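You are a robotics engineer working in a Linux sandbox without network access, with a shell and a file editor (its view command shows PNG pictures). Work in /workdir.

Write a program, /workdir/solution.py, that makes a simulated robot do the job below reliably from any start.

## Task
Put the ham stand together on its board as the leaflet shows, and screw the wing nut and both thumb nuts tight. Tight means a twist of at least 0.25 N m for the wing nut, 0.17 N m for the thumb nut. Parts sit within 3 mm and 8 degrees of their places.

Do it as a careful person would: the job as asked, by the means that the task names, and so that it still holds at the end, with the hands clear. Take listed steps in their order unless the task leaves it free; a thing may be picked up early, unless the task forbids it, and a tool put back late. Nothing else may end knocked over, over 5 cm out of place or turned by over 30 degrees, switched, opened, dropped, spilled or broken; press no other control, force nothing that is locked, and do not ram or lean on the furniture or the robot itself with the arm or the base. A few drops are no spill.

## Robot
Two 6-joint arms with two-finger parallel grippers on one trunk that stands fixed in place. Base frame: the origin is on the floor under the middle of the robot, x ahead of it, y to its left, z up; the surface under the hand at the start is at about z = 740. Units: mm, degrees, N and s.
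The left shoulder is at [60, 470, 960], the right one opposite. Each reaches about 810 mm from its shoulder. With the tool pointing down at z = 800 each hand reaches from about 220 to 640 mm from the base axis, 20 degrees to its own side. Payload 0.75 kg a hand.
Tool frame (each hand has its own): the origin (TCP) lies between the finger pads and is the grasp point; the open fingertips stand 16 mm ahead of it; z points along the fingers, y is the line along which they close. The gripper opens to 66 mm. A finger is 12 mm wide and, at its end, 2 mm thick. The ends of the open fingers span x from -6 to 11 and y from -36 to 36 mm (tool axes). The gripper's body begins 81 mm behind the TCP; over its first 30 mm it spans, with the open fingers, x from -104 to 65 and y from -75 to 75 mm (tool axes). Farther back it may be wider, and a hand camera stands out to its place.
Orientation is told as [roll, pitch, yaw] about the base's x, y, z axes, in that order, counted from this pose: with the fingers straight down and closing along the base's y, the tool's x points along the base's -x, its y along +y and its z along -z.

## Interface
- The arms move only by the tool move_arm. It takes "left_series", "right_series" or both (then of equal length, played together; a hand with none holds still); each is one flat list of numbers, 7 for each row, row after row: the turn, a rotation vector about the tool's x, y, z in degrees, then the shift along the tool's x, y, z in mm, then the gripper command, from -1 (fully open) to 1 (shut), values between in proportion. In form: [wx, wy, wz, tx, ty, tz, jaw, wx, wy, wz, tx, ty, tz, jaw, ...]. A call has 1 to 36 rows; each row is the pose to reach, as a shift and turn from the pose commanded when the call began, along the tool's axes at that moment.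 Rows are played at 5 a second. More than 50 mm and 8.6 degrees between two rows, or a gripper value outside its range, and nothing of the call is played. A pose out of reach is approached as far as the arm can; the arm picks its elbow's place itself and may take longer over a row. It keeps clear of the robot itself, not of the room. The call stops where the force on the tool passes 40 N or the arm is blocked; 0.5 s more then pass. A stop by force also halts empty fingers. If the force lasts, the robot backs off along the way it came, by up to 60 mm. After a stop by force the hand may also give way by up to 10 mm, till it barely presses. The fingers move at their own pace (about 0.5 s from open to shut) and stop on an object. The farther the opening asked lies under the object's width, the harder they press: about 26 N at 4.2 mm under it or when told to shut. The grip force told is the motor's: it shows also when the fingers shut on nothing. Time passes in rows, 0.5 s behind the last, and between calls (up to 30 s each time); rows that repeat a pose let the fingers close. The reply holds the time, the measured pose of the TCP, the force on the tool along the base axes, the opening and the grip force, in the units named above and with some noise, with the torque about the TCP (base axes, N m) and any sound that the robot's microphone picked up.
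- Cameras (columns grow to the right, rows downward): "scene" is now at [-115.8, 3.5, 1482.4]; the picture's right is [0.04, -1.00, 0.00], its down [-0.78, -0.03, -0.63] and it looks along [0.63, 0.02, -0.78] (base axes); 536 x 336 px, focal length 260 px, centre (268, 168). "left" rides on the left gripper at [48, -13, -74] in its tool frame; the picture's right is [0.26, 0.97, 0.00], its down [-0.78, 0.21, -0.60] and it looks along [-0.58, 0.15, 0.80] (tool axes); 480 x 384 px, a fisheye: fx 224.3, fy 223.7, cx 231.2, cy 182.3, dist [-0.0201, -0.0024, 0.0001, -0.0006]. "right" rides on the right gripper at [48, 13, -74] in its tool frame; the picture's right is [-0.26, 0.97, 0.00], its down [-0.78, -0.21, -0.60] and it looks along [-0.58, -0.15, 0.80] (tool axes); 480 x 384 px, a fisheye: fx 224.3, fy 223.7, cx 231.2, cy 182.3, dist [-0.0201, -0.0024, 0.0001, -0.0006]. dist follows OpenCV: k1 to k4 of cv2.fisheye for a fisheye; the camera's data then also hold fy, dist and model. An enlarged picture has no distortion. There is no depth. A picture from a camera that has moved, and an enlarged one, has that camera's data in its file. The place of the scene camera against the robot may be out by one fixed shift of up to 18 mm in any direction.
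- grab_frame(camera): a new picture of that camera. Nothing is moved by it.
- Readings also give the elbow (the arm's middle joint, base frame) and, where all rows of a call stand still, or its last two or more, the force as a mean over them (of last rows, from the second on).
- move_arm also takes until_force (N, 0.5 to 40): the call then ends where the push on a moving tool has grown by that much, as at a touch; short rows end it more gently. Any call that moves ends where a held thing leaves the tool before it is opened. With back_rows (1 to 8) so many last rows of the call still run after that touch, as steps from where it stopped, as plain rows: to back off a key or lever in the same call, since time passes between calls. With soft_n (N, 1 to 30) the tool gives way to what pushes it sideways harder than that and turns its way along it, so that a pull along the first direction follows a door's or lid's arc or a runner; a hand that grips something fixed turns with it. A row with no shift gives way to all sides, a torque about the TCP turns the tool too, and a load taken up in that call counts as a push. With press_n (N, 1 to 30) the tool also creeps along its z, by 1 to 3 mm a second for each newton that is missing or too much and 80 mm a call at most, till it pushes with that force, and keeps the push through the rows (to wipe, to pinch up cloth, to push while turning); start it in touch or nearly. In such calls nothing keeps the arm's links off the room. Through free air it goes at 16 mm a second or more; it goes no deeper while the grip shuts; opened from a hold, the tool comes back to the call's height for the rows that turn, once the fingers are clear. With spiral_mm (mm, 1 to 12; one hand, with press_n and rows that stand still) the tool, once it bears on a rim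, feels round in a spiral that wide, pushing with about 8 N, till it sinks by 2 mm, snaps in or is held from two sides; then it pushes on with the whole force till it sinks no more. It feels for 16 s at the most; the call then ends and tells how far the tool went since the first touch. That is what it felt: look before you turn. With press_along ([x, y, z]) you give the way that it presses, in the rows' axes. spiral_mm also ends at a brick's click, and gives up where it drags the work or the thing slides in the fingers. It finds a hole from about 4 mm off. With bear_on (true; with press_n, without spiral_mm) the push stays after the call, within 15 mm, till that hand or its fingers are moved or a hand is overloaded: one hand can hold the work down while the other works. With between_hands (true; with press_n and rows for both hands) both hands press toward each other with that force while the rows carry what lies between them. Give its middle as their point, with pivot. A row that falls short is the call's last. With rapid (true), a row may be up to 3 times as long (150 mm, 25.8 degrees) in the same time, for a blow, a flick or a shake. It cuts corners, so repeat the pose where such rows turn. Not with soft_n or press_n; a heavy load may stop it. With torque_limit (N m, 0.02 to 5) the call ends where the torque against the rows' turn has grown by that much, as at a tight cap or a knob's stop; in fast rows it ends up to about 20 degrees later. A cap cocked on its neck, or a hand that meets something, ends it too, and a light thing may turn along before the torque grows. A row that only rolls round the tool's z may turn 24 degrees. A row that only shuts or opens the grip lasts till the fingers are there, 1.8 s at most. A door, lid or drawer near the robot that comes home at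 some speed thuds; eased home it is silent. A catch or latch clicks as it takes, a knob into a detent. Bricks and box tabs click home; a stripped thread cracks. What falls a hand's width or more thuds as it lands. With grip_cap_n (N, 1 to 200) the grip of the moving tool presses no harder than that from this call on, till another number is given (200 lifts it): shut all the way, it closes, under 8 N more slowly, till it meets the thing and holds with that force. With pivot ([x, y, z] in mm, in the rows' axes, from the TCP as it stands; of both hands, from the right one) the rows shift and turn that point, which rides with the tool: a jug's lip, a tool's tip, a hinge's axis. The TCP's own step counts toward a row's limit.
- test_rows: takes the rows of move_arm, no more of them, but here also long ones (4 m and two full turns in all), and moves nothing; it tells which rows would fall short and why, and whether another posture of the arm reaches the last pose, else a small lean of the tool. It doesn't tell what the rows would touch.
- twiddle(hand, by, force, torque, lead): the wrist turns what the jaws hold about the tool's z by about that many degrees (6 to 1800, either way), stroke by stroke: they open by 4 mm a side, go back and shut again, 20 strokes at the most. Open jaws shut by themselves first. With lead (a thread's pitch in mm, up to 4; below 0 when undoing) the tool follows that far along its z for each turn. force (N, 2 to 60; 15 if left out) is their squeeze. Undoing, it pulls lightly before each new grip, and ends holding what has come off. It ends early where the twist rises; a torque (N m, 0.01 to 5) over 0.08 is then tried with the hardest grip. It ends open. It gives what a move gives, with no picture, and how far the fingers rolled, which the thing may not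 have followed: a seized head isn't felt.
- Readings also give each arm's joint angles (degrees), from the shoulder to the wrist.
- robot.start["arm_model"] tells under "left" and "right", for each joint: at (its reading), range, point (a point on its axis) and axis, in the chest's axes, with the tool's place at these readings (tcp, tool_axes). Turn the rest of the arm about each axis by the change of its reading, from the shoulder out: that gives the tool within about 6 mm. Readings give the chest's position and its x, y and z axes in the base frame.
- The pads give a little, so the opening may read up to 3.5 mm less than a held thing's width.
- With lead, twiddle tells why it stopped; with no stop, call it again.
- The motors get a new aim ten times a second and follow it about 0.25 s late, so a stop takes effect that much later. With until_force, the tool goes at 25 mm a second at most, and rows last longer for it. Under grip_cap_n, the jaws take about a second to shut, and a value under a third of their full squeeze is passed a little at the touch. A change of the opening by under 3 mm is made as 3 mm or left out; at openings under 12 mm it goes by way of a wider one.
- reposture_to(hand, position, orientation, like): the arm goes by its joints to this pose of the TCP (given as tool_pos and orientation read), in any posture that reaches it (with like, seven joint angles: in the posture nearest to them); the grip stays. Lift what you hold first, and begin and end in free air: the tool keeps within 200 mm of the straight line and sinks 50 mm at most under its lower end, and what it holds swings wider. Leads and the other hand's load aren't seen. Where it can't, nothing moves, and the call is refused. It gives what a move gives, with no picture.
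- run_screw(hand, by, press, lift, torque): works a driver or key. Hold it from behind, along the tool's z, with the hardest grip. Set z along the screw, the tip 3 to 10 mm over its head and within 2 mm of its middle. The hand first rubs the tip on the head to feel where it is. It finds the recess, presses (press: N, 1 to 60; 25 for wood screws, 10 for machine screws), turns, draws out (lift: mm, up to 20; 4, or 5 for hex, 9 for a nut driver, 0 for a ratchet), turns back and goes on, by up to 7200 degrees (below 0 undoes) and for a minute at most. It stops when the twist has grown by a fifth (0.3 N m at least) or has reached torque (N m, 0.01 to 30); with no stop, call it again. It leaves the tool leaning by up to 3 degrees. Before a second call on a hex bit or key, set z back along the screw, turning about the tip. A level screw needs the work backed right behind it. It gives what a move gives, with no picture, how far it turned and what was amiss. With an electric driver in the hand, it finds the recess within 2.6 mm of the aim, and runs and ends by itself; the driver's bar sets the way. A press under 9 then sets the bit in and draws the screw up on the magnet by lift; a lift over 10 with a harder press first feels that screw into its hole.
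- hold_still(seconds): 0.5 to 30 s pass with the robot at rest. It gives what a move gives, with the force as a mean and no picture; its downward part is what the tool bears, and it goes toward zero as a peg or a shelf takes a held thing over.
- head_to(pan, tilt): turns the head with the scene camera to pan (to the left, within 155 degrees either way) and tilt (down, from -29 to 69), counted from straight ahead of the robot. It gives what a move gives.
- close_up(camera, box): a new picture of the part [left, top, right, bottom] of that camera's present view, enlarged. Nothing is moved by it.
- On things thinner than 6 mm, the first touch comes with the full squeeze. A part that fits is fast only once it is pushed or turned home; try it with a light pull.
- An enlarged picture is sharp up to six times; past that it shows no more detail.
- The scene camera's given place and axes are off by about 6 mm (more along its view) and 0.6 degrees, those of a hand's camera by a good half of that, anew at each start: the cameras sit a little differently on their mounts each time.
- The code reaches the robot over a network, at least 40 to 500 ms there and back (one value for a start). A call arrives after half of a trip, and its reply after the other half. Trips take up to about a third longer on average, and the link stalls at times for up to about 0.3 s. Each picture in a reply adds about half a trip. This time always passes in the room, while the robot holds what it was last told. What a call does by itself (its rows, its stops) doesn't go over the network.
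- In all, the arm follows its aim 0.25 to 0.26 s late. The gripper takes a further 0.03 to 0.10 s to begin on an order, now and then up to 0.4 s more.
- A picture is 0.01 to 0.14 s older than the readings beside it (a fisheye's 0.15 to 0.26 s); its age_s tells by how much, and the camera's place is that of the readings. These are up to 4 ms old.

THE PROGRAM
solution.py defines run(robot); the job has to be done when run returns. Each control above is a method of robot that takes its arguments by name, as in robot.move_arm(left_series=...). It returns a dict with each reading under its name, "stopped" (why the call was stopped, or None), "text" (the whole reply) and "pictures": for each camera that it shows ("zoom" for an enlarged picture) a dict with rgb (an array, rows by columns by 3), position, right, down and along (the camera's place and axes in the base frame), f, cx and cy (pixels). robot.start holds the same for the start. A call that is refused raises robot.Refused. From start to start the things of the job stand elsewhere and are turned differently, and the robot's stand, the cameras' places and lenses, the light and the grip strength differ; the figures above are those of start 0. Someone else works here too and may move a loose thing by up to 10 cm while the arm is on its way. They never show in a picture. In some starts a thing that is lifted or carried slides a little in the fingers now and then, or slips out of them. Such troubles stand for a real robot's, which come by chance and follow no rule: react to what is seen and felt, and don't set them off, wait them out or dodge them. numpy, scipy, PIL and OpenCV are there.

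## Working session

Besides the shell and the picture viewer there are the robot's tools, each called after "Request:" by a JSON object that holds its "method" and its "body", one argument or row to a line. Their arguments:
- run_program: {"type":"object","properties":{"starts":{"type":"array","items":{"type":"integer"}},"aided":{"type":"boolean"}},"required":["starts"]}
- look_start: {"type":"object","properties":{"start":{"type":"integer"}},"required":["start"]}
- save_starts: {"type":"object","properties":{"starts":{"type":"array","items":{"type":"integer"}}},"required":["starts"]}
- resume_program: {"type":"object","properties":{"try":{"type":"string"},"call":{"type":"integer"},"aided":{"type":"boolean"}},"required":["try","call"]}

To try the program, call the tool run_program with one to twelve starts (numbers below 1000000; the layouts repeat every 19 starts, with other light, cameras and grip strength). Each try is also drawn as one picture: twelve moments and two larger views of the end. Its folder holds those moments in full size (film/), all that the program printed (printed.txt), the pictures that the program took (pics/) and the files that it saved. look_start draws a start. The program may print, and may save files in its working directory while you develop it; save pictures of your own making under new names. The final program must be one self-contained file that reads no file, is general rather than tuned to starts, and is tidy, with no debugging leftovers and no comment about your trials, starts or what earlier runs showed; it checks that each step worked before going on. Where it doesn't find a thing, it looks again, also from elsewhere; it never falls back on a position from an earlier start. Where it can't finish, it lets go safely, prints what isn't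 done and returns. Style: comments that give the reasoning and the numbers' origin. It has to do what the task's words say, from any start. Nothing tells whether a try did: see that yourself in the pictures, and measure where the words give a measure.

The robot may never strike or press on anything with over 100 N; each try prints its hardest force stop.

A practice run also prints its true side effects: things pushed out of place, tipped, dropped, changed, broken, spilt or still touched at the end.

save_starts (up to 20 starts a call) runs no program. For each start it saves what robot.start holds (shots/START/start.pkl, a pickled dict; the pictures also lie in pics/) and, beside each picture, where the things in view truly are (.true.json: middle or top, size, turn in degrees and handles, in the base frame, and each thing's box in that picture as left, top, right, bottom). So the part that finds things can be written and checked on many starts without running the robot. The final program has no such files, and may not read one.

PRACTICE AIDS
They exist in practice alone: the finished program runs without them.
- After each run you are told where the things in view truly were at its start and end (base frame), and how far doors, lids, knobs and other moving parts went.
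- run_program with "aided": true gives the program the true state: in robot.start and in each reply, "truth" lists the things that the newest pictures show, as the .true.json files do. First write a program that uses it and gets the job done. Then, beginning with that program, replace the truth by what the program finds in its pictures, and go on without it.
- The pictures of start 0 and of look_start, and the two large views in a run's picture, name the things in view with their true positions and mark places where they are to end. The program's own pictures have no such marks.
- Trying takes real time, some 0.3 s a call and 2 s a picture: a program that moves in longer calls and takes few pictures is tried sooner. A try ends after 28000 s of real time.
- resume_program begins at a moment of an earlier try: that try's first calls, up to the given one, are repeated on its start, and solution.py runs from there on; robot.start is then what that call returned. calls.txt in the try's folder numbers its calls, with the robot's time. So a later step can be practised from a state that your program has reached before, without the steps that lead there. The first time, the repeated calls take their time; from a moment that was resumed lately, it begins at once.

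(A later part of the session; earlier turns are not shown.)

Request:
{"method": "run_program", "body": {
  "starts": [134,135,136,137,138,139,140,141,142,143,144,145],
  "aided": false
}}

```text
start 134: the program ran to its end; ended at 1721 s after 954 calls; force stops 0; side effects: none; picture: runs/039_start134/film.png
truly, at the start (base frame, mm): ham stand board middle [407.0, 99.0, 844.0], turned -88.0 degrees; hip cradle middle [392.0, -288.0, 765.0], turned 81.0 degrees; drip dish middle [413.0, 385.0, 756.0], turned -90.0 degrees; dark upright middle [418.0, 530.0, 822.0], turned -90.0 degrees; stand arm middle [318.0, 470.0, 756.0], turned -90.0 degrees; hoof yoke middle [393.0, -205.0, 800.0], turned -90.0 degrees; clamp bar middle [300.0, -230.0, 752.0], turned -90.0 degrees; wing nut middle [418.0, 455.0, 756.0], turned -90.0 degrees; thumb nut middle [481.0, -160.0, 746.0], turned 158.0 degrees; thumb nut middle [255.0, -372.0, 746.0], turned -147.0 degrees; upright tray middle [368.0, 460.0, 746.0], turned -90.0 degrees; yoke tray middle [368.0, -280.0, 753.0], turned -90.0 degrees; ham stand leaflet middle [686.0, 52.0, 873.0], turned -81.0 degrees
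truly, at the end (base frame, mm): ham stand board middle [312.0, 78.0, 844.0], turned -87.0 degrees; hip cradle middle [318.0, -71.0, 789.0], turned 93.0 degrees; drip dish middle [311.0, 88.0, 780.0], turned 4.0 degrees; dark upright middle [304.0, 243.0, 846.0], turned 93.0 degrees; stand arm middle [305.0, 229.0, 920.0], turned -87.0 degrees; hoof yoke middle [308.0, 159.0, 964.0], turned -89.0 degrees; clamp bar middle [307.0, 160.0, 998.0], turned -178.0 degrees; wing nut middle [304.0, 243.0, 940.0], turned -129.0 degrees; thumb nut middle [272.0, 159.0, 1010.0], turned -141.0 degrees; thumb nut middle [344.0, 160.0, 1010.0], turned 61.0 degrees; upright tray middle [368.0, 460.0, 746.0], turned -90.0 degrees
truly, parts that move: right hall console drawer slides from 0 (shut) to 125 (open) mm: 0 at the start, 0 to 0 on the way, 0 at the end
Trouble: stopped in row 4 (left hand): the held thing left the tool; the commanded pose is now the measured one
Trouble: stopped in row 4 (left hand): the held thing left the tool; the commanded pose is now the measured one
Trouble: the dish is out of sight
The wing nut is down after 5.8 turns: the twist rose to 0.38 N m.
The thumb nut is down after 5.9 turns: the twist rose to 0.26 N m.
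The thumb nut is down after 5.6 turns: the twist rose to 0.26 N m.
The ham stand is put together and its nuts are tight.

start 135: the program ran to its end; ended at 1833 s after 969 calls; force stops 0; side effects: none; picture: runs/039_start135/film.png
truly, at the start (base frame, mm): ham stand board middle [517.0, -24.0, 844.0], turned -89.0 degrees; hip cradle middle [516.0, -437.0, 765.0], turned -32.0 degrees; drip dish middle [499.0, 278.0, 756.0], turned -173.0 degrees; dark upright middle [518.0, 430.0, 822.0], turned -90.0 degrees; stand arm middle [418.0, 370.0, 756.0], turned -90.0 degrees; hoof yoke middle [493.0, -305.0, 800.0], turned -90.0 degrees; clamp bar middle [323.0, -434.0, 746.0], turned -90.0 degrees; wing nut middle [582.0, 337.0, 753.0], turned 174.0 degrees; thumb nut middle [590.0, -276.0, 746.0], turned -178.0 degrees; thumb nut middle [396.0, -473.0, 752.0], turned -117.0 degrees; yoke tray middle [468.0, -380.0, 753.0], turned -90.0 degrees; upright tray middle [468.0, 360.0, 746.0], turned -90.0 degrees
truly, at the end (base frame, mm): ham stand board middle [346.0, 14.0, 844.0], turned -89.0 degrees; hip cradle middle [348.0, -136.0, 789.0], turned 91.0 degrees; drip dish middle [346.0, 24.0, 780.0], turned 98.0 degrees; dark upright middle [344.0, 178.0, 846.0], turned 91.0 degrees; stand arm middle [344.0, 163.0, 920.0], turned -89.0 degrees; hoof yoke middle [346.0, 93.0, 964.0], turned -91.0 degrees; clamp bar middle [346.0, 94.0, 998.0], turned -1.0 degrees; wing nut middle [343.0, 179.0, 940.0], turned -131.0 degrees; thumb nut middle [382.0, 93.0, 1010.0], turned 76.0 degrees; thumb nut middle [310.0, 94.0, 1010.0], turned -52.0 degrees; bundle of envelopes middle [310.0, 850.0, 807.0], turned 80.0 degrees
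truly, parts that move: right hall console drawer slides from 0 (shut) to 125 (open) mm: 0 at the start, 0 to 0 on the way, 0 at the end
The wing nut is down after 5.7 turns: the twist rose to 0.38 N m.
The thumb nut is down after 5.6 turns: the twist rose to 0.26 N m.
The thumb nut is down after 5.5 turns: the twist rose to 0.26 N m.
The ham stand is put together and its nuts are tight.

start 136: the program ran to its end; ended at 1844 s after 882 calls; force stops 0; side effects: none; picture: runs/039_start136/film.png
truly, at the start (base frame, mm): ham stand board middle [512.0, -5.0, 844.0], turned -92.0 degrees; hip cradle middle [522.0, -425.0, 765.0], turned -77.0 degrees; drip dish middle [478.0, 288.0, 756.0], turned -89.0 degrees; dark upright middle [488.0, 391.0, 822.0], turned -80.0 degrees; stand arm middle [382.0, 372.0, 756.0], turned -89.0 degrees; hoof yoke middle [485.0, -306.0, 800.0], turned -77.0 degrees; clamp bar middle [317.0, -282.0, 746.0], turned -98.0 degrees; wing nut middle [433.0, 358.0, 756.0], turned 116.0 degrees; thumb nut middle [313.0, -427.0, 746.0], turned -16.0 degrees; thumb nut middle [445.0, -452.0, 752.0], turned 87.0 degrees; upright tray middle [432.0, 362.0, 746.0], turned -89.0 degrees; yoke tray middle [477.0, -384.0, 753.0], turned -77.0 degrees
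truly, at the end (base frame, mm): ham stand board middle [353.0, 17.0, 844.0], turned -87.0 degrees; hip cradle middle [361.0, -133.0, 789.0], turned 92.0 degrees; drip dish middle [353.0, 27.0, 780.0], turned 123.0 degrees; dark upright middle [345.0, 181.0, 846.0], turned 93.0 degrees; stand arm middle [347.0, 166.0, 920.0], turned -87.0 degrees; hoof yoke middle [351.0, 97.0, 964.0], turned -89.0 degrees; clamp bar middle [350.0, 96.0, 998.0], turned -178.0 degrees; wing nut middle [345.0, 181.0, 940.0], turned -143.0 degrees; thumb nut middle [315.0, 96.0, 1010.0], turned 129.0 degrees; thumb nut middle [387.0, 97.0, 1010.0], turned 180.0 degrees; bundle of envelopes middle [310.0, 850.0, 807.0], turned 80.0 degrees; upright tray middle [433.0, 362.0, 746.0], turned -89.0 degrees
truly, parts that move: right hall console drawer slides from 0 (shut) to 125 (open) mm: 0 at the start, 0 to 0 on the way, 0 at the end
The wing nut is down after 5.8 turns: the twist rose to 0.38 N m.
The thumb nut is down after 5.7 turns: the twist rose to 0.26 N m.
The thumb nut is down after 5.8 turns: the twist rose to 0.26 N m.
The ham stand is put together and its nuts are tight.

start 137: the program ran to its end; ended at 1823 s after 939 calls; force stops 0; side effects: none; picture: runs/039_start137/film.png
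truly, at the start (base frame, mm): ham stand board middle [467.0, 96.0, 844.0], turned -94.0 degrees; hip cradle middle [548.0, -285.0, 759.0], turned 89.0 degrees; drip dish middle [463.0, 385.0, 756.0], turned -90.0 degrees; dark upright middle [468.0, 530.0, 822.0], turned -90.0 degrees; stand arm middle [368.0, 470.0, 756.0], turned -90.0 degrees; hoof yoke middle [430.0, -196.0, 800.0], turned -92.0 degrees; clamp bar middle [374.0, -252.0, 752.0], turned -174.0 degrees; wing nut middle [425.0, 453.0, 756.0], turned 156.0 degrees; thumb nut middle [420.0, -319.0, 752.0], turned 22.0 degrees; thumb nut middle [337.0, -357.0, 752.0], turned -92.0 degrees; yoke tray middle [402.0, -270.0, 753.0], turned -92.0 degrees; upright tray middle [418.0, 460.0, 746.0], turned -90.0 degrees; ham stand leaflet middle [731.0, 13.0, 873.0], turned -102.0 degrees
truly, at the end (base frame, mm): ham stand board middle [310.0, 92.0, 844.0], turned -89.0 degrees; hip cradle middle [312.0, -58.0, 789.0], turned -89.0 degrees; drip dish middle [311.0, 102.0, 780.0], turned -149.0 degrees; dark upright middle [308.0, 257.0, 846.0], turned 91.0 degrees; stand arm middle [309.0, 242.0, 920.0], turned -88.0 degrees; hoof yoke middle [311.0, 171.0, 964.0], turned -90.0 degrees; clamp bar middle [310.0, 172.0, 998.0], turned -179.0 degrees; wing nut middle [308.0, 257.0, 940.0], turned -127.0 degrees; thumb nut middle [347.0, 171.0, 1010.0], turned 145.0 degrees; thumb nut middle [275.0, 172.0, 1010.0], turned 133.0 degrees; upright tray middle [418.0, 460.0, 746.0], turned -90.0 degrees
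truly, parts that move: right hall console drawer slides from 0 (shut) to 125 (open) mm: 0 at the start, 0 to 0 on the way, 0 at the end
The wing nut is down after 5.9 turns: the twist rose to 0.38 N m.
Trouble: the thumb nut is out of sight
The thumb nut is down after 7.3 turns: the fingers slip on it.
The thumb nut is down after 5.8 turns: the twist rose to 0.26 N m.
The ham stand is put together and its nuts are tight.

start 138: the program ran to its end; ended at 2050 s after 936 calls; force stops 0; side effects: none; picture: runs/039_start138/film.png
truly, at the start (base frame, mm): ham stand board middle [508.0, 93.0, 844.0], turned -83.0 degrees; hip cradle middle [597.0, -285.0, 759.0], turned -73.0 degrees; drip dish middle [495.0, 385.0, 756.0], turned -90.0 degrees; dark upright middle [472.0, 543.0, 822.0], turned -58.0 degrees; stand arm middle [401.0, 471.0, 756.0], turned -90.0 degrees; hoof yoke middle [493.0, -205.0, 800.0], turned -90.0 degrees; clamp bar middle [325.0, -156.0, 746.0], turned 24.0 degrees; wing nut middle [382.0, 366.0, 756.0], turned -10.0 degrees; thumb nut middle [341.0, -286.0, 746.0], turned 72.0 degrees; thumb nut middle [512.0, -380.0, 752.0], turned -103.0 degrees; yoke tray middle [468.0, -280.0, 753.0], turned -90.0 degrees; upright tray middle [451.0, 461.0, 746.0], turned -90.0 degrees
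truly, at the end (base frame, mm): ham stand board middle [359.0, 82.0, 844.0], turned -89.0 degrees; hip cradle middle [363.0, -68.0, 789.0], turned -89.0 degrees; drip dish middle [360.0, 92.0, 780.0], turned -89.0 degrees; dark upright middle [356.0, 247.0, 846.0], turned 92.0 degrees; stand arm middle [356.0, 231.0, 920.0], turned -88.0 degrees; hoof yoke middle [359.0, 162.0, 964.0], turned -91.0 degrees; clamp bar middle [358.0, 162.0, 998.0], turned 0.0 degrees; wing nut middle [355.0, 247.0, 940.0], turned 59.0 degrees; thumb nut middle [323.0, 162.0, 1010.0], turned 46.0 degrees; thumb nut middle [395.0, 161.0, 1010.0], turned 152.0 degrees; upright tray middle [451.0, 461.0, 746.0], turned -90.0 degrees
truly, parts that move: right hall console drawer slides from 0 (shut) to 125 (open) mm: 0 at the start, 0 to 0 on the way, 0 at the end
Trouble: stopped in row 7 (left hand): the held thing left the tool; the commanded pose is now the measured one
The wing nut is down after 5.7 turns: the twist rose to 0.38 N m.
The thumb nut is down after 5.7 turns: the twist rose to 0.26 N m.
The thumb nut is down after 5.7 turns: the twist rose to 0.26 N m.
The ham stand is put together and its nuts are tight.

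start 139: the program ran to its end; ended at 2002 s after 914 calls; force stops 0; side effects: none; picture: runs/039_start139/film.png
truly, at the start (base frame, mm): ham stand board middle [415.0, 85.0, 844.0], turned -94.0 degrees; hip cradle middle [388.0, -338.0, 765.0], turned -91.0 degrees; drip dish middle [401.0, 390.0, 756.0], turned -88.0 degrees; dark upright middle [369.0, 538.0, 822.0], turned 46.0 degrees; stand arm middle [303.0, 471.0, 756.0], turned -88.0 degrees; hoof yoke middle [380.0, -213.0, 800.0], turned -91.0 degrees; clamp bar middle [499.0, -215.0, 746.0], turned -101.0 degrees; wing nut middle [385.0, 473.0, 756.0], turned 18.0 degrees; thumb nut middle [291.0, -322.0, 752.0], turned -91.0 degrees; thumb nut middle [274.0, -373.0, 752.0], turned -64.0 degrees; ham stand leaflet middle [626.0, 88.0, 873.0], turned -87.0 degrees; yoke tray middle [354.0, -288.0, 753.0], turned -91.0 degrees; upright tray middle [354.0, 463.0, 746.0], turned -88.0 degrees
truly, at the end (base frame, mm): ham stand board middle [315.0, 74.0, 844.0], turned -89.0 degrees; hip cradle middle [318.0, -75.0, 789.0], turned -88.0 degrees; drip dish middle [316.0, 83.0, 780.0], turned -57.0 degrees; dark upright middle [310.0, 239.0, 846.0], turned -88.0 degrees; stand arm middle [311.0, 224.0, 920.0], turned -89.0 degrees; hoof yoke middle [312.0, 154.0, 964.0], turned -90.0 degrees; clamp bar middle [311.0, 154.0, 998.0], turned 2.0 degrees; wing nut middle [310.0, 239.0, 940.0], turned 53.0 degrees; thumb nut middle [276.0, 154.0, 1010.0], turned -5.0 degrees; thumb nut middle [348.0, 154.0, 1010.0], turned -30.0 degrees; upright tray middle [354.0, 463.0, 746.0], turned -88.0 degrees
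truly, parts that move: right hall console drawer slides from 0 (shut) to 125 (open) mm: 0 at the start, 0 to 0 on the way, 0 at the end
Trouble: stopped in row 6 (right hand): the held thing left the tool; the commanded pose is now the measured one
Trouble: the wing nut is out of sight
The wing nut is down after 5.7 turns: the twist rose to 0.38 N m.
The thumb nut is down after 5.7 turns: the twist rose to 0.26 N m.
The thumb nut is down after 5.7 turns: the twist rose to 0.26 N m.
The ham stand is put together and its nuts are tight.

start 140: the program ran to its end; ended at 1844 s after 881 calls; force stops 0; side effects: none; picture: runs/039_start140/film.png
truly, at the start (base frame, mm): ham stand board middle [449.0, -13.0, 844.0], turned -115.0 degrees; hip cradle middle [513.0, -403.0, 765.0], turned 80.0 degrees; drip dish middle [486.0, 274.0, 756.0], turned 106.0 degrees; dark upright middle [518.0, 430.0, 822.0], turned -90.0 degrees; stand arm middle [418.0, 370.0, 756.0], turned -90.0 degrees; hoof yoke middle [508.0, -311.0, 800.0], turned -85.0 degrees; clamp bar middle [418.0, -344.0, 752.0], turned -85.0 degrees; thumb nut middle [325.0, -384.0, 746.0], turned -79.0 degrees; thumb nut middle [436.0, -483.0, 752.0], turned -85.0 degrees; yoke tray middle [490.0, -388.0, 753.0], turned -85.0 degrees; ham stand leaflet middle [787.0, -28.0, 873.0], turned -104.0 degrees
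truly, at the end (base frame, mm): ham stand board middle [346.0, 16.0, 844.0], turned -90.0 degrees; hip cradle middle [346.0, -133.0, 789.0], turned -90.0 degrees; drip dish middle [347.0, 26.0, 780.0], turned -14.0 degrees; dark upright middle [346.0, 181.0, 846.0], turned 90.0 degrees; stand arm middle [346.0, 165.0, 920.0], turned -90.0 degrees; hoof yoke middle [346.0, 95.0, 964.0], turned -92.0 degrees; clamp bar middle [346.0, 95.0, 998.0], turned -1.0 degrees; wing nut middle [346.0, 181.0, 940.0], turned 50.0 degrees; thumb nut middle [310.0, 96.0, 1010.0], turned -163.0 degrees; thumb nut middle [382.0, 94.0, 1010.0], turned 74.0 degrees; bundle of envelopes middle [310.0, 850.0, 807.0], turned 80.0 degrees
truly, parts that move: right hall console drawer slides from 0 (shut) to 125 (open) mm: 0 at the start, 0 to 0 on the way, 0 at the end
The wing nut is down after 5.7 turns: the twist rose to 0.38 N m.
The thumb nut is down after 5.8 turns: the twist rose to 0.26 N m.
The thumb nut is down after 5.7 turns: the twist rose to 0.26 N m.
The ham stand is put together and its nuts are tight.

start 141: the program ran to its end; ended at 1553 s after 832 calls; force stops 0; side effects: none; picture: runs/039_start141/film.png
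truly, at the start (base frame, mm): ham stand board middle [458.0, 40.0, 844.0], turned -90.0 degrees; hip cradle middle [453.0, -380.0, 765.0], turned -90.0 degrees; drip dish middle [446.0, 327.0, 756.0], turned -102.0 degrees; dark upright middle [493.0, 419.0, 822.0], turned 85.0 degrees; stand arm middle [381.0, 440.0, 756.0], turned 71.0 degrees; hoof yoke middle [443.0, -255.0, 800.0], turned -90.0 degrees; clamp bar middle [309.0, -192.0, 746.0], turned -128.0 degrees; wing nut middle [524.0, 307.0, 750.0], turned 169.0 degrees; thumb nut middle [302.0, -338.0, 746.0], turned 19.0 degrees; thumb nut middle [325.0, -463.0, 746.0], turned 171.0 degrees; yoke tray middle [418.0, -330.0, 753.0], turned -90.0 degrees; upright tray middle [418.0, 410.0, 746.0], turned -102.0 degrees; ham stand leaflet middle [734.0, -40.0, 873.0], turned -101.0 degrees
truly, at the end (base frame, mm): ham stand board middle [357.0, 36.0, 844.0], turned -82.0 degrees; hip cradle middle [378.0, -112.0, 789.0], turned 99.0 degrees; drip dish middle [356.0, 45.0, 780.0], turned 94.0 degrees; dark upright middle [333.0, 199.0, 846.0], turned -82.0 degrees; stand arm middle [334.0, 185.0, 920.0], turned -81.0 degrees; hoof yoke middle [345.0, 116.0, 964.0], turned -83.0 degrees; clamp bar middle [345.0, 116.0, 998.0], turned 8.0 degrees; wing nut middle [333.0, 199.0, 940.0], turned -130.0 degrees; thumb nut middle [381.0, 120.0, 1010.0], turned -56.0 degrees; thumb nut middle [310.0, 112.0, 1010.0], turned 176.0 degrees; upright tray middle [418.0, 410.0, 746.0], turned -102.0 degrees; bundle of envelopes middle [260.0, 900.0, 807.0], turned 80.0 degrees
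truly, parts that move: right hall console drawer slides from 0 (shut) to 125 (open) mm: 0 at the start, 0 to 0 on the way, 0 at the end
The wing nut is down after 5.8 turns: the twist rose to 0.38 N m.
The thumb nut is down after 5.9 turns: the twist rose to 0.26 N m.
The thumb nut is down after 5.8 turns: the twist rose to 0.26 N m.
The ham stand is put together and its nuts are tight.

start 142: the program ran to its end; ended at 1645 s after 872 calls; force stops 0; side effects: none; picture: runs/039_start142/film.png
truly, at the start (base frame, mm): ham stand board middle [515.0, -20.0, 844.0], turned -93.0 degrees; hip cradle middle [502.0, -431.0, 765.0], turned -89.0 degrees; drip dish middle [513.0, 285.0, 756.0], turned -90.0 degrees; dark upright middle [518.0, 430.0, 822.0], turned -90.0 degrees; stand arm middle [418.0, 370.0, 756.0], turned -90.0 degrees; hoof yoke middle [490.0, -306.0, 800.0], turned -89.0 degrees; clamp bar middle [397.0, -333.0, 752.0], turned -89.0 degrees; wing nut middle [518.0, 355.0, 756.0], turned -90.0 degrees; thumb nut middle [320.0, -351.0, 746.0], turned 177.0 degrees; thumb nut middle [406.0, -472.0, 752.0], turned -89.0 degrees; yoke tray middle [466.0, -381.0, 753.0], turned -89.0 degrees
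truly, at the end (base frame, mm): ham stand board middle [339.0, 11.0, 844.0], turned -88.0 degrees; hip cradle middle [344.0, -138.0, 789.0], turned 92.0 degrees; drip dish middle [340.0, 20.0, 780.0], turned 122.0 degrees; dark upright middle [333.0, 175.0, 846.0], turned 92.0 degrees; stand arm middle [334.0, 161.0, 920.0], turned -87.0 degrees; hoof yoke middle [338.0, 91.0, 964.0], turned -89.0 degrees; clamp bar middle [338.0, 91.0, 998.0], turned 2.0 degrees; wing nut middle [333.0, 176.0, 940.0], turned -131.0 degrees; thumb nut middle [302.0, 91.0, 1010.0], turned 40.0 degrees; thumb nut middle [374.0, 92.0, 1010.0], turned -46.0 degrees; bundle of envelopes middle [310.0, 850.0, 807.0], turned 80.0 degrees
truly, parts that move: right hall console drawer slides from 0 (shut) to 125 (open) mm: 0 at the start, 0 to 0 on the way, 0 at the end
The wing nut is down after 5.8 turns: the twist rose to 0.38 N m.
The thumb nut is down after 5.8 turns: the twist rose to 0.26 N m.
The thumb nut is down after 5.6 turns: the twist rose to 0.26 N m.
The ham stand is put together and its nuts are tight.

start 143: the program ran to its end; ended at 1968 s after 858 calls; force stops 0; side effects: none; picture: runs/039_start143/film.png
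truly, at the start (base frame, mm): ham stand board middle [455.0, -22.0, 844.0], turned -91.0 degrees; hip cradle middle [453.0, -430.0, 765.0], turned -90.0 degrees; drip dish middle [463.0, 285.0, 756.0], turned -90.0 degrees; dark upright middle [468.0, 430.0, 822.0], turned -90.0 degrees; stand arm middle [368.0, 370.0, 756.0], turned -90.0 degrees; hoof yoke middle [443.0, -305.0, 800.0], turned -90.0 degrees; clamp bar middle [274.0, -290.0, 746.0], turned 52.0 degrees; wing nut middle [426.0, 364.0, 756.0], turned -46.0 degrees; thumb nut middle [532.0, -428.0, 746.0], turned -129.0 degrees; thumb nut middle [374.0, -448.0, 752.0], turned -108.0 degrees; yoke tray middle [418.0, -380.0, 753.0], turned -90.0 degrees; ham stand leaflet middle [702.0, -17.0, 873.0], turned -96.0 degrees; upright tray middle [418.0, 360.0, 746.0], turned -90.0 degrees
truly, at the end (base frame, mm): ham stand board middle [314.0, 3.0, 844.0], turned -86.0 degrees; hip cradle middle [324.0, -146.0, 789.0], turned 94.0 degrees; drip dish middle [314.0, 14.0, 780.0], turned 124.0 degrees; dark upright middle [302.0, 167.0, 846.0], turned 94.0 degrees; stand arm middle [304.0, 152.0, 920.0], turned -86.0 degrees; hoof yoke middle [309.0, 82.0, 964.0], turned -87.0 degrees; clamp bar middle [309.0, 82.0, 998.0], turned -176.0 degrees; wing nut middle [303.0, 167.0, 940.0], turned 43.0 degrees; thumb nut middle [273.0, 80.0, 1010.0], turned 36.0 degrees; thumb nut middle [345.0, 84.0, 1010.0], turned -122.0 degrees; bundle of envelopes middle [260.0, 850.0, 807.0], turned 80.0 degrees; yoke tray middle [416.0, -380.0, 753.0], turned -90.0 degrees; upright tray middle [418.0, 360.0, 746.0], turned -90.0 degrees
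truly, parts that move: right hall console drawer slides from 0 (shut) to 125 (open) mm: 0 at the start, 0 to 0 on the way, 0 at the end
The wing nut is down after 5.7 turns: the twist rose to 0.38 N m.
The thumb nut is down after 5.7 turns: the twist rose to 0.26 N m.
The thumb nut is down after 5.6 turns: the twist rose to 0.26 N m.
The ham stand is put together and its nuts are tight.

start 144: the program ran to its end; ended at 1822 s after 923 calls; force stops 0; side effects: none; picture: runs/039_start144/film.png
truly, at the start (base frame, mm): ham stand board middle [459.0, -3.0, 844.0], turned -93.0 degrees; hip cradle middle [471.0, -415.0, 765.0], turned -127.0 degrees; drip dish middle [463.0, 285.0, 756.0], turned -90.0 degrees; dark upright middle [468.0, 430.0, 822.0], turned -90.0 degrees; stand arm middle [368.0, 370.0, 756.0], turned -90.0 degrees; hoof yoke middle [443.0, -305.0, 800.0], turned -90.0 degrees; clamp bar middle [362.0, -353.0, 752.0], turned -72.0 degrees; wing nut middle [410.0, 424.0, 756.0], turned 92.0 degrees; thumb nut middle [274.0, -258.0, 746.0], turned -158.0 degrees; thumb nut middle [356.0, -470.0, 752.0], turned -90.0 degrees; upright tray middle [418.0, 360.0, 746.0], turned -90.0 degrees; ham stand leaflet middle [714.0, -15.0, 873.0], turned -90.0 degrees
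truly, at the end (base frame, mm): ham stand board middle [317.0, 11.0, 844.0], turned -88.0 degrees; hip cradle middle [324.0, -139.0, 789.0], turned 92.0 degrees; drip dish middle [317.0, 19.0, 780.0], turned 122.0 degrees; dark upright middle [310.0, 175.0, 846.0], turned 93.0 degrees; stand arm middle [311.0, 160.0, 920.0], turned -87.0 degrees; hoof yoke middle [314.0, 90.0, 964.0], turned -90.0 degrees; clamp bar middle [314.0, 91.0, 998.0], turned 0.0 degrees; wing nut middle [310.0, 176.0, 940.0], turned 45.0 degrees; thumb nut middle [278.0, 90.0, 1010.0], turned 50.0 degrees; thumb nut middle [350.0, 90.0, 1010.0], turned -93.0 degrees; bundle of envelopes middle [260.0, 850.0, 807.0], turned 80.0 degrees; yoke tray middle [418.0, -380.0, 753.0], turned -90.0 degrees; upright tray middle [418.0, 360.0, 746.0], turned -90.0 degrees
truly, parts that move: right hall console drawer slides from 0 (shut) to 125 (open) mm: 0 at the start, 0 to 0 on the way, 0 at the end
The wing nut is down after 5.7 turns: the twist rose to 0.38 N m.
The thumb nut is down after 5.6 turns: the twist rose to 0.26 N m.
The thumb nut is down after 5.6 turns: the twist rose to 0.26 N m.
The ham stand is put together and its nuts are tight.

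start 145: the program ran to its end; ended at 1544 s after 854 calls; force stops 0; side effects: none; picture: runs/039_start145/film.png
truly, at the start (base frame, mm): ham stand board middle [416.0, 83.0, 844.0], turned -90.0 degrees; hip cradle middle [409.0, -306.0, 765.0], turned -139.0 degrees; drip dish middle [413.0, 385.0, 756.0], turned -90.0 degrees; dark upright middle [425.0, 519.0, 822.0], turned 3.0 degrees; stand arm middle [318.0, 470.0, 756.0], turned -90.0 degrees; hoof yoke middle [411.0, -214.0, 800.0], turned -95.0 degrees; clamp bar middle [239.0, -242.0, 746.0], turned -90.0 degrees; wing nut middle [482.0, 417.0, 752.0], turned -26.0 degrees; thumb nut middle [311.0, -246.0, 752.0], turned 169.0 degrees; thumb nut middle [310.0, -371.0, 752.0], turned -95.0 degrees; upright tray middle [368.0, 460.0, 746.0], turned -90.0 degrees; yoke tray middle [379.0, -287.0, 753.0], turned -95.0 degrees; ham stand leaflet middle [650.0, 87.0, 873.0], turned -97.0 degrees
truly, at the end (base frame, mm): ham stand board middle [316.0, 77.0, 844.0], turned -89.0 degrees; hip cradle middle [319.0, -73.0, 789.0], turned -89.0 degrees; drip dish middle [316.0, 87.0, 780.0], turned 121.0 degrees; dark upright middle [313.0, 242.0, 846.0], turned 91.0 degrees; stand arm middle [314.0, 227.0, 920.0], turned -89.0 degrees; hoof yoke middle [316.0, 157.0, 964.0], turned -91.0 degrees; clamp bar middle [315.0, 158.0, 998.0], turned 180.0 degrees; wing nut middle [313.0, 242.0, 940.0], turned 53.0 degrees; thumb nut middle [352.0, 157.0, 1010.0], turned 30.0 degrees; thumb nut middle [280.0, 158.0, 1010.0], turned -124.0 degrees; upright tray middle [367.0, 460.0, 746.0], turned -90.0 degrees
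truly, parts that move: right hall console drawer slides from 0 (shut) to 125 (open) mm: 0 at the start, 0 to 0 on the way, 0 at the end
The wing nut is down after 5.7 turns: the twist rose to 0.38 N m.
Trouble: the clamp bar is out of sight
The thumb nut is down after 5.6 turns: the twist rose to 0.26 N m.
The thumb nut is down after 5.6 turns: the twist rose to 0.26 N m.
The ham stand is put together and its nuts are tight.
```

```bash
cd /workdir; cp solution.py solution_v9.py; rm -rf dev_v9; mkdir dev_v9; cp dev/*.py dev/*.sh dev_v9/; ls runs/039_start137; ls runs/039_start137/pics | wc -l; ls runs/039_start137/pics | tail -8; sed -n '640,939p' runs/039_start137/calls.txt | awk '{printf "%s:%s:%s ", $1,$2,substr($4,1,1)} END{print ""}'; cat dev/pc.py
```

```text
calls.txt
film
film.png
pics
printed.txt
solution.py
686
996_zoom.json
996_zoom.png
997_zoom.json
997_zoom.png
998_zoom.json
998_zoom.png
999_zoom.json
999_zoom.png
640:1208.1:c 641:1210.0:m 642:1219.8:m 643:1220.7:m 644:1221.9:m 645:1225.1:m 646:1225.2:c 647:1228.8:m 648:1229.6:m 649:1229.8:c 650:1231.6:m 651:1242.0:m 652:1242.8:m 653:1244.1:m 654:1247.3:m 655:1247.4:c 656:1251.0:m 657:1253.4:m 658:1254.2:m 659:1254.4:c 660:1256.2:m 661:1267.6:m 662:1268.4:m 663:1269.6:m 664:1272.9:m 665:1273.0:c 666:1275.2:m 667:1286.7:m 668:1287.5:m 669:1288.7:m 670:1291.9:m 671:1292.1:c 672:1295.4:m 673:1296.2:m 674:1296.3:c 675:1298.2:m 676:1308.6:m 677:1309.5:m 678:1310.7:m 679:1313.9:m 680:1314.0:c 681:1317.7:m 682:1318.5:m 683:1318.6:c 684:1321.0:m 685:1328.8:m 686:1329.6:m 687:1330.4:m 688:1331.7:m 689:1334.3:m 690:1334.4:c 691:1338.1:m 692:1338.9:m 693:1339.0:c 694:1340.8:m 695:1349.7:m 696:1350.5:m 697:1351.7:m 698:1353.5:m 699:1353.7:c 700:1356.1:m 701:1357.3:m 702:1358.2:m 703:1359.0:m 704:1360.2:m 705:1362.6:m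 706:1365.1:m 707:1365.9:m 708:1366.0:c 709:1368.2:m 710:1378.3:m 711:1379.1:m 712:1380.3:m 713:1382.1:m 714:1382.2:c 715:1385.8:m 716:1386.7:m 717:1386.8:c 718:1388.6:m 719:1389.8:m 720:1390.7:m 721:1391.5:m 722:1392.7:m 723:1395.1:m 724:1397.5:m 725:1400.0:m 726:1400.8:m 727:1400.9:c 728:1403.9:m 729:1404.8:m 730:1404.9:c 731:1406.7:m 732:1415.5:m 733:1416.4:m 734:1417.6:m 735:1419.4:m 736:1419.5:c 737:1422.9:m 738:1423.7:m 739:1423.8:c 740:1425.6:m 741:1426.9:m 742:1427.7:m 743:1428.5:m 744:1429.7:m 745:1432.1:m 746:1434.6:m 747:1435.4:m 748:1435.5:c 749:1437.4:m 750:1446.2:m 751:1447.0:m 752:1448.3:m 753:1450.1:m 754:1450.2:c 755:1453.7:m 756:1454.5:m 757:1454.6:c 758:1456.5:m 759:1457.7:m 760:1458.5:m 761:1459.4:m 762:1460.6:m 763:1463.0:m 764:1465.4:m 765:1466.2:m 766:1466.3:c 767:1468.7:m 768:1477.5:m 769:1478.3:m 770:1479.6:m 771:1481.4:m 772:1481.5:c 773:1484.3:m 774:1485.6:m 775:1486.4:m 776:1487.2:m 777:1488.5:m 778:1490.9:m 779:1493.3:m 780:1495.7:m 781:1498.2:m 782:1499.0:m 783:1499.1:c 784:1502.5:m 785:1503.3:m 786:1503.5:c 787:1505.4:m 788:1514.6:m 789:1515.4:m 790:1516.6:m 791:1518.5:m 792:1518.6:c 793:1527.1:m 794:1527.2:c 795:1529.9:m 796:1530.0:c 797:1532.7:m 798:1532.8:c 799:1534.4:m 800:1536.4:m 801:1536.5:c 802:1542.5:m 803:1542.6:c 804:1542.8:c 805:1546.5:m 806:1548.9:m 807:1549.1:c 808:1549.2:c 809:1551.9:m 810:1552.0:c 811:1552.2:c 812:1554.4:m 813:1554.5:c 814:1554.7:c 815:1563.9:m 816:1564.7:m 817:1565.9:m 818:1567.8:m 819:1567.9:c 820:1568.7:c 821:1574.6:m 822:1576.6:m 823:1576.8:c 824:1580.7:m 825:1581.6:m 826:1582.6:m 827:1585.0:m 828:1585.9:m 829:1586.0:c 830:1587.9:m 831:1589.0:m 832:1598.8:m 833:1599.6:m 834:1600.8:m 835:1604.0:m 836:1604.2:c 837:1606.0:m 838:1607.0:m 839:1617.6:m 840:1618.4:m 841:1619.7:m 842:1622.9:m 843:1623.0:c 844:1626.0:m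 845:1626.8:m 846:1627.0:c 847:1628.8:m 848:1629.8:m 849:1639.6:m 850:1640.5:m 851:1641.7:m 852:1644.9:m 853:1645.0:c 854:1647.1:m 855:1648.2:m 856:1658.0:m 857:1658.8:m 858:1660.0:m 859:1663.3:m 860:1663.4:c 861:1665.4:m 862:1676.0:m 863:1676.8:m 864:1678.0:m 865:1681.3:m 866:1681.4:c 867:1683.4:m 868:1695.2:m 869:1696.0:m 870:1697.3:m 871:1700.5:m 872:1700.6:c 873:1703.0:m 874:1712.5:m 875:1713.3:m 876:1714.5:m 877:1717.7:m 878:1717.9:c 879:1720.4:m 880:1730.2:m 881:1731.1:m 882:1732.3:m 883:1735.7:m 884:1735.8:c 885:1738.4:m 886:1743.2:m 887:1744.0:m 888:1744.9:m 889:1746.1:m 890:1748.5:m 891:1748.6:c 892:1751.0:m 893:1758.0:m 894:1758.9:m 895:1759.7:m 896:1760.9:m 897:1762.5:m 898:1762.6:c 899:1766.0:m 900:1768.5:m 901:1769.3:m 902:1769.4:c 903:1771.3:m 904:1772.5:m 905:1773.4:m 906:1774.2:m 907:1775.5:m 908:1777.9:m 909:1780.3:m 910:1781.1:m 911:1781.3:c 912:1784.3:m 913:1785.1:m 914:1785.2:c 915:1787.0:m 916:1789.0:m 917:1789.8:m 918:1790.6:m 919:1791.8:m 920:1793.5:m 921:1793.6:c 922:1798.9:m 923:1799.0:c 924:1802.8:m 925:1802.9:c 926:1806.7:m 927:1806.8:c 928:1808.7:m 929:1809.5:m 930:1810.7:m 931:1813.0:m 932:1813.1:c 933:1819.3:m 934:1819.4:c 935:1820.0:c 936:1820.8:c 937:1821.5:c 938:1822.3:c 939:1823.1:c 
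# pc.py run call.. -> picture files of those calls
import sys,glob,json
def files(run,calls):
    L=[l.split() for l in open(f'/workdir/runs/{run}/calls.txt') if l[0].isdigit()]
    z=[int(l[0]) for l in L if l[3]=='close_up']; fs=sorted(glob.glob(f'/workdir/runs/{run}/pics/*zoom*.json'),key=lambda f:int(f.split('/')[-1].split('_')[0]))
    return [fs[z.index(c)] for c in calls], len(z), len(fs)
if __name__=='__main__': print(files(sys.argv[1],[int(c) for c in sys.argv[2:]]))
```

View /workdir/runs/039_start137/film.png

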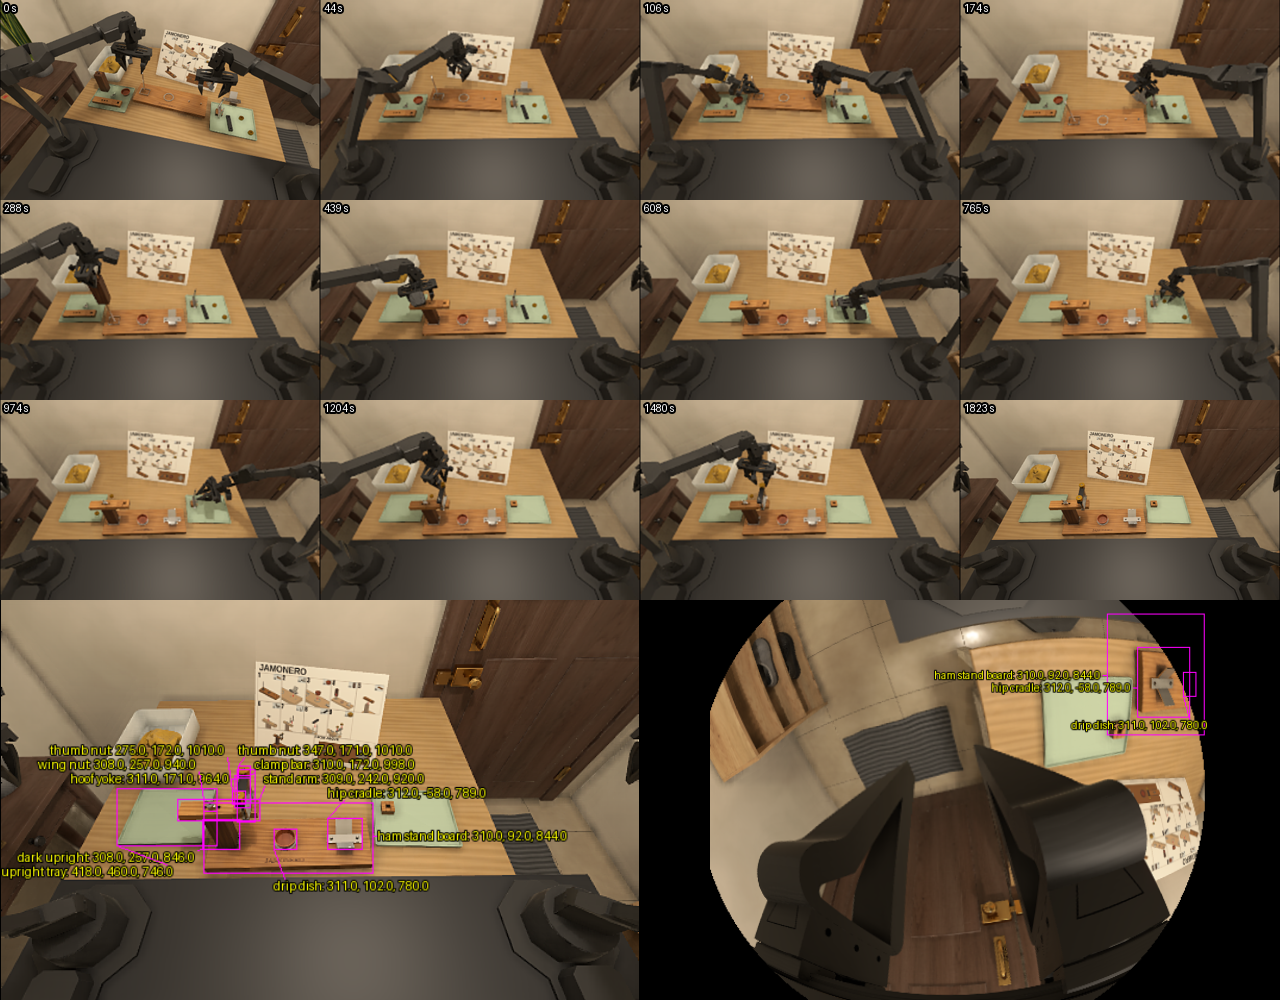

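```bash
cd /workdir; cat > dev/m_twist.py <<'EOF'
def run(robot):
    def roll(deg, jaw, **kw):
        n = max(1, int(abs(deg) / 3))
        s = [float(x) for k in range(1, n + 1) for x in (0, 0, deg * k / n, 0, 0, 0, jaw)]
        r = robot.move_arm(left_series=s + s[-7:] * 2, pivot=[3, 0, 0], **kw)
        t = robot.grab_frame(camera="scene").get("truth") or []
        nuts = [(round(x["centre"][2], 1), x["yaw"]) for x in t if "thumb" in x["name"] and x["centre"][2] > 1000]
        yoke = [x["yaw"] for x in t if "clamp" in x["name"] or "board" in x["name"]]
        print(deg, jaw, kw, "STOP" if r["stopped"] else "-", r["left_wrist_torque"][2], r["left_grip_width"], r["left_finger_force"],
              r["left_joint angles"][-1], nuts, yoke)
    roll(0, 1)
    for _ in range(10):
        roll(6, 1)
    roll(0, -0.33)
    roll(-75, -0.33)
    roll(6, -0.33); roll(6, -0.33)
    for limit in (0.19, 0.21, 0.235, 0.26):
        roll(0, 1); roll(0, 1)
        roll(45, 1, torque_limit=limit)
        roll(0, -0.33)
        roll(-20, -0.33)
EOF
cp dev/m_twist.py solution.py
```

```text
(no output)
```

Request:
{"method": "resume_program", "body": {
  "try": "039_start137",
  "call": 694,
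  "aided": true
}}

```text
start 137: the program ran to its end; ended at 1413 s after 70 calls; force stops 0; side effects: none; picture: runs/040_start137/film.png
truly, at the start (base frame, mm): ham stand board middle [467.0, 96.0, 844.0], turned -94.0 degrees; hip cradle middle [548.0, -285.0, 759.0], turned 89.0 degrees; drip dish middle [463.0, 385.0, 756.0], turned -90.0 degrees; dark upright middle [468.0, 530.0, 822.0], turned -90.0 degrees; stand arm middle [368.0, 470.0, 756.0], turned -90.0 degrees; hoof yoke middle [430.0, -196.0, 800.0], turned -92.0 degrees; clamp bar middle [374.0, -252.0, 752.0], turned -174.0 degrees; wing nut middle [425.0, 453.0, 756.0], turned 156.0 degrees; thumb nut middle [420.0, -319.0, 752.0], turned 22.0 degrees; thumb nut middle [337.0, -357.0, 752.0], turned -92.0 degrees; yoke tray middle [402.0, -270.0, 753.0], turned -92.0 degrees; upright tray middle [418.0, 460.0, 746.0], turned -90.0 degrees; ham stand leaflet middle [731.0, 13.0, 873.0], turned -102.0 degrees
truly, at the end (base frame, mm): ham stand board middle [310.0, 92.0, 844.0], turned -89.0 degrees; hip cradle middle [312.0, -58.0, 789.0], turned -89.0 degrees; drip dish middle [311.0, 102.0, 780.0], turned -149.0 degrees; dark upright middle [308.0, 257.0, 846.0], turned 91.0 degrees; stand arm middle [309.0, 242.0, 920.0], turned -88.0 degrees; hoof yoke middle [311.0, 172.0, 964.0], turned -93.0 degrees; clamp bar middle [310.0, 172.0, 998.0], turned 178.0 degrees; wing nut middle [308.0, 257.0, 940.0], turned -127.0 degrees; thumb nut middle [347.0, 170.0, 1010.0], turned 145.0 degrees; thumb nut middle [505.0, 316.0, 746.0], turned 147.0 degrees; upright tray middle [418.0, 460.0, 746.0], turned -90.0 degrees
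truly, parts that move: right hall console drawer slides from 0 (shut) to 125 (open) mm: 0 at the start, 0 to 0 on the way, 0 at the end
0 1 {} - 0.04 23.2 20.8 120.7 [(1010.0, 150.0)] [-89.0, 179.0]
6 1 {} - 0.3 23.6 21.0 115.5 [(1010.0, 147.0)] [-89.0, 177.0]
6 1 {} - 0.24 23.9 21.2 109.4 [(1010.0, 147.0)] [-89.0, 177.0]
6 1 {} - 0.21 23.9 20.8 103.2 [(1010.0, 148.0)] [-89.0, 178.0]
6 1 {} - 0.13 23.9 20.6 96.9 [(1010.0, 148.0)] [-89.0, 178.0]
6 1 {} - 0.09 23.2 21.2 90.9 [(1011.0, 149.0)] [-89.0, 179.0]
6 1 {} - 0.07 22.4 20.8 84.8 [(1010.0, 150.0)] [-89.0, -180.0]
6 1 {} - 0.28 22.4 20.8 79.3 [(1011.0, 147.0)] [-89.0, 177.0]
6 1 {} - 0.41 22.8 21.1 73.4 [(1011.0, 144.0)] [-89.0, 177.0]
6 1 {} - 0.35 23.2 20.9 67.4 [(1011.0, 144.0)] [-89.0, 177.0]
6 1 {} - 0.16 23.9 20.7 61.1 [(1010.0, 144.0)] [-89.0, 177.0]
0 -0.33 {} - 0.05 43.7 0.2 61.0 [(1010.0, 146.0)] [-89.0, 179.0]
-75 -0.33 {} - -0.1 43.7 0.1 135.6 [(1010.0, 146.0)] [-89.0, 179.0]
6 -0.33 {} - 0.1 43.7 0.1 130.1 [(1010.0, 146.0)] [-89.0, 179.0]
6 -0.33 {} - 0.1 43.7 0.1 124.0 [(1010.0, 146.0)] [-89.0, 179.0]
0 1 {} - 0.07 22.4 21.7 123.8 [(1010.0, 146.0)] [-89.0, 179.0]
0 1 {} - 0.05 22.4 21.1 123.7 [(1010.0, 145.0)] [-89.0, 179.0]
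45 1 {'torque_limit': 0.19} - 0.14 22.4 21.5 79.3 [(1010.0, 145.0)] [-89.0, 178.0]
0 -0.33 {} - 0.03 43.3 0.1 79.0 [(1010.0, 145.0)] [-89.0, 179.0]
-20 -0.33 {} - -0.08 43.3 0.0 98.3 [(1010.0, 145.0)] [-89.0, 179.0]
0 1 {} - -0.04 23.9 21.1 98.3 [(1010.0, 145.0)] [-89.0, 179.0]
0 1 {} - 0.01 23.9 21.4 98.3 [(1010.0, 145.0)] [-89.0, 179.0]
45 1 {'torque_limit': 0.21} STOP -0.02 22.4 21.2 75.0 [(1010.0, 144.0)] [-89.0, 178.0]
0 -0.33 {} - 0.03 43.3 0.1 75.0 [(1010.0, 145.0)] [-89.0, 178.0]
-20 -0.33 {} - -0.06 43.3 0.0 94.7 [(1010.0, 145.0)] [-89.0, 178.0]
0 1 {} - -0.08 23.9 21.1 94.8 [(1010.0, 145.0)] [-89.0, 178.0]
0 1 {} - -0.13 23.9 20.8 94.8 [(1010.0, 145.0)] [-89.0, 178.0]
45 1 {'torque_limit': 0.235} STOP 0.01 22.4 21.2 75.1 [(1010.0, 144.0)] [-89.0, 177.0]
0 -0.33 {} - 0.0 43.3 0.1 75.1 [(1010.0, 145.0)] [-89.0, 178.0]
-20 -0.33 {} - -0.1 43.3 0.1 94.6 [(1010.0, 145.0)] [-89.0, 178.0]
0 1 {} - -0.13 23.9 21.1 94.9 [(1010.0, 145.0)] [-89.0, 178.0]
0 1 {} - -0.08 23.9 21.8 94.9 [(1010.0, 145.0)] [-89.0, 178.0]
45 1 {'torque_limit': 0.26} STOP 0.0 22.4 20.6 73.0 [(1010.0, 144.0)] [-89.0, 177.0]
0 -0.33 {} - 0.01 43.7 0.0 73.1 [(1010.0, 145.0)] [-89.0, 178.0]
-20 -0.33 {} - -0.06 43.7 0.1 92.6 [(1010.0, 145.0)] [-89.0, 178.0]
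```

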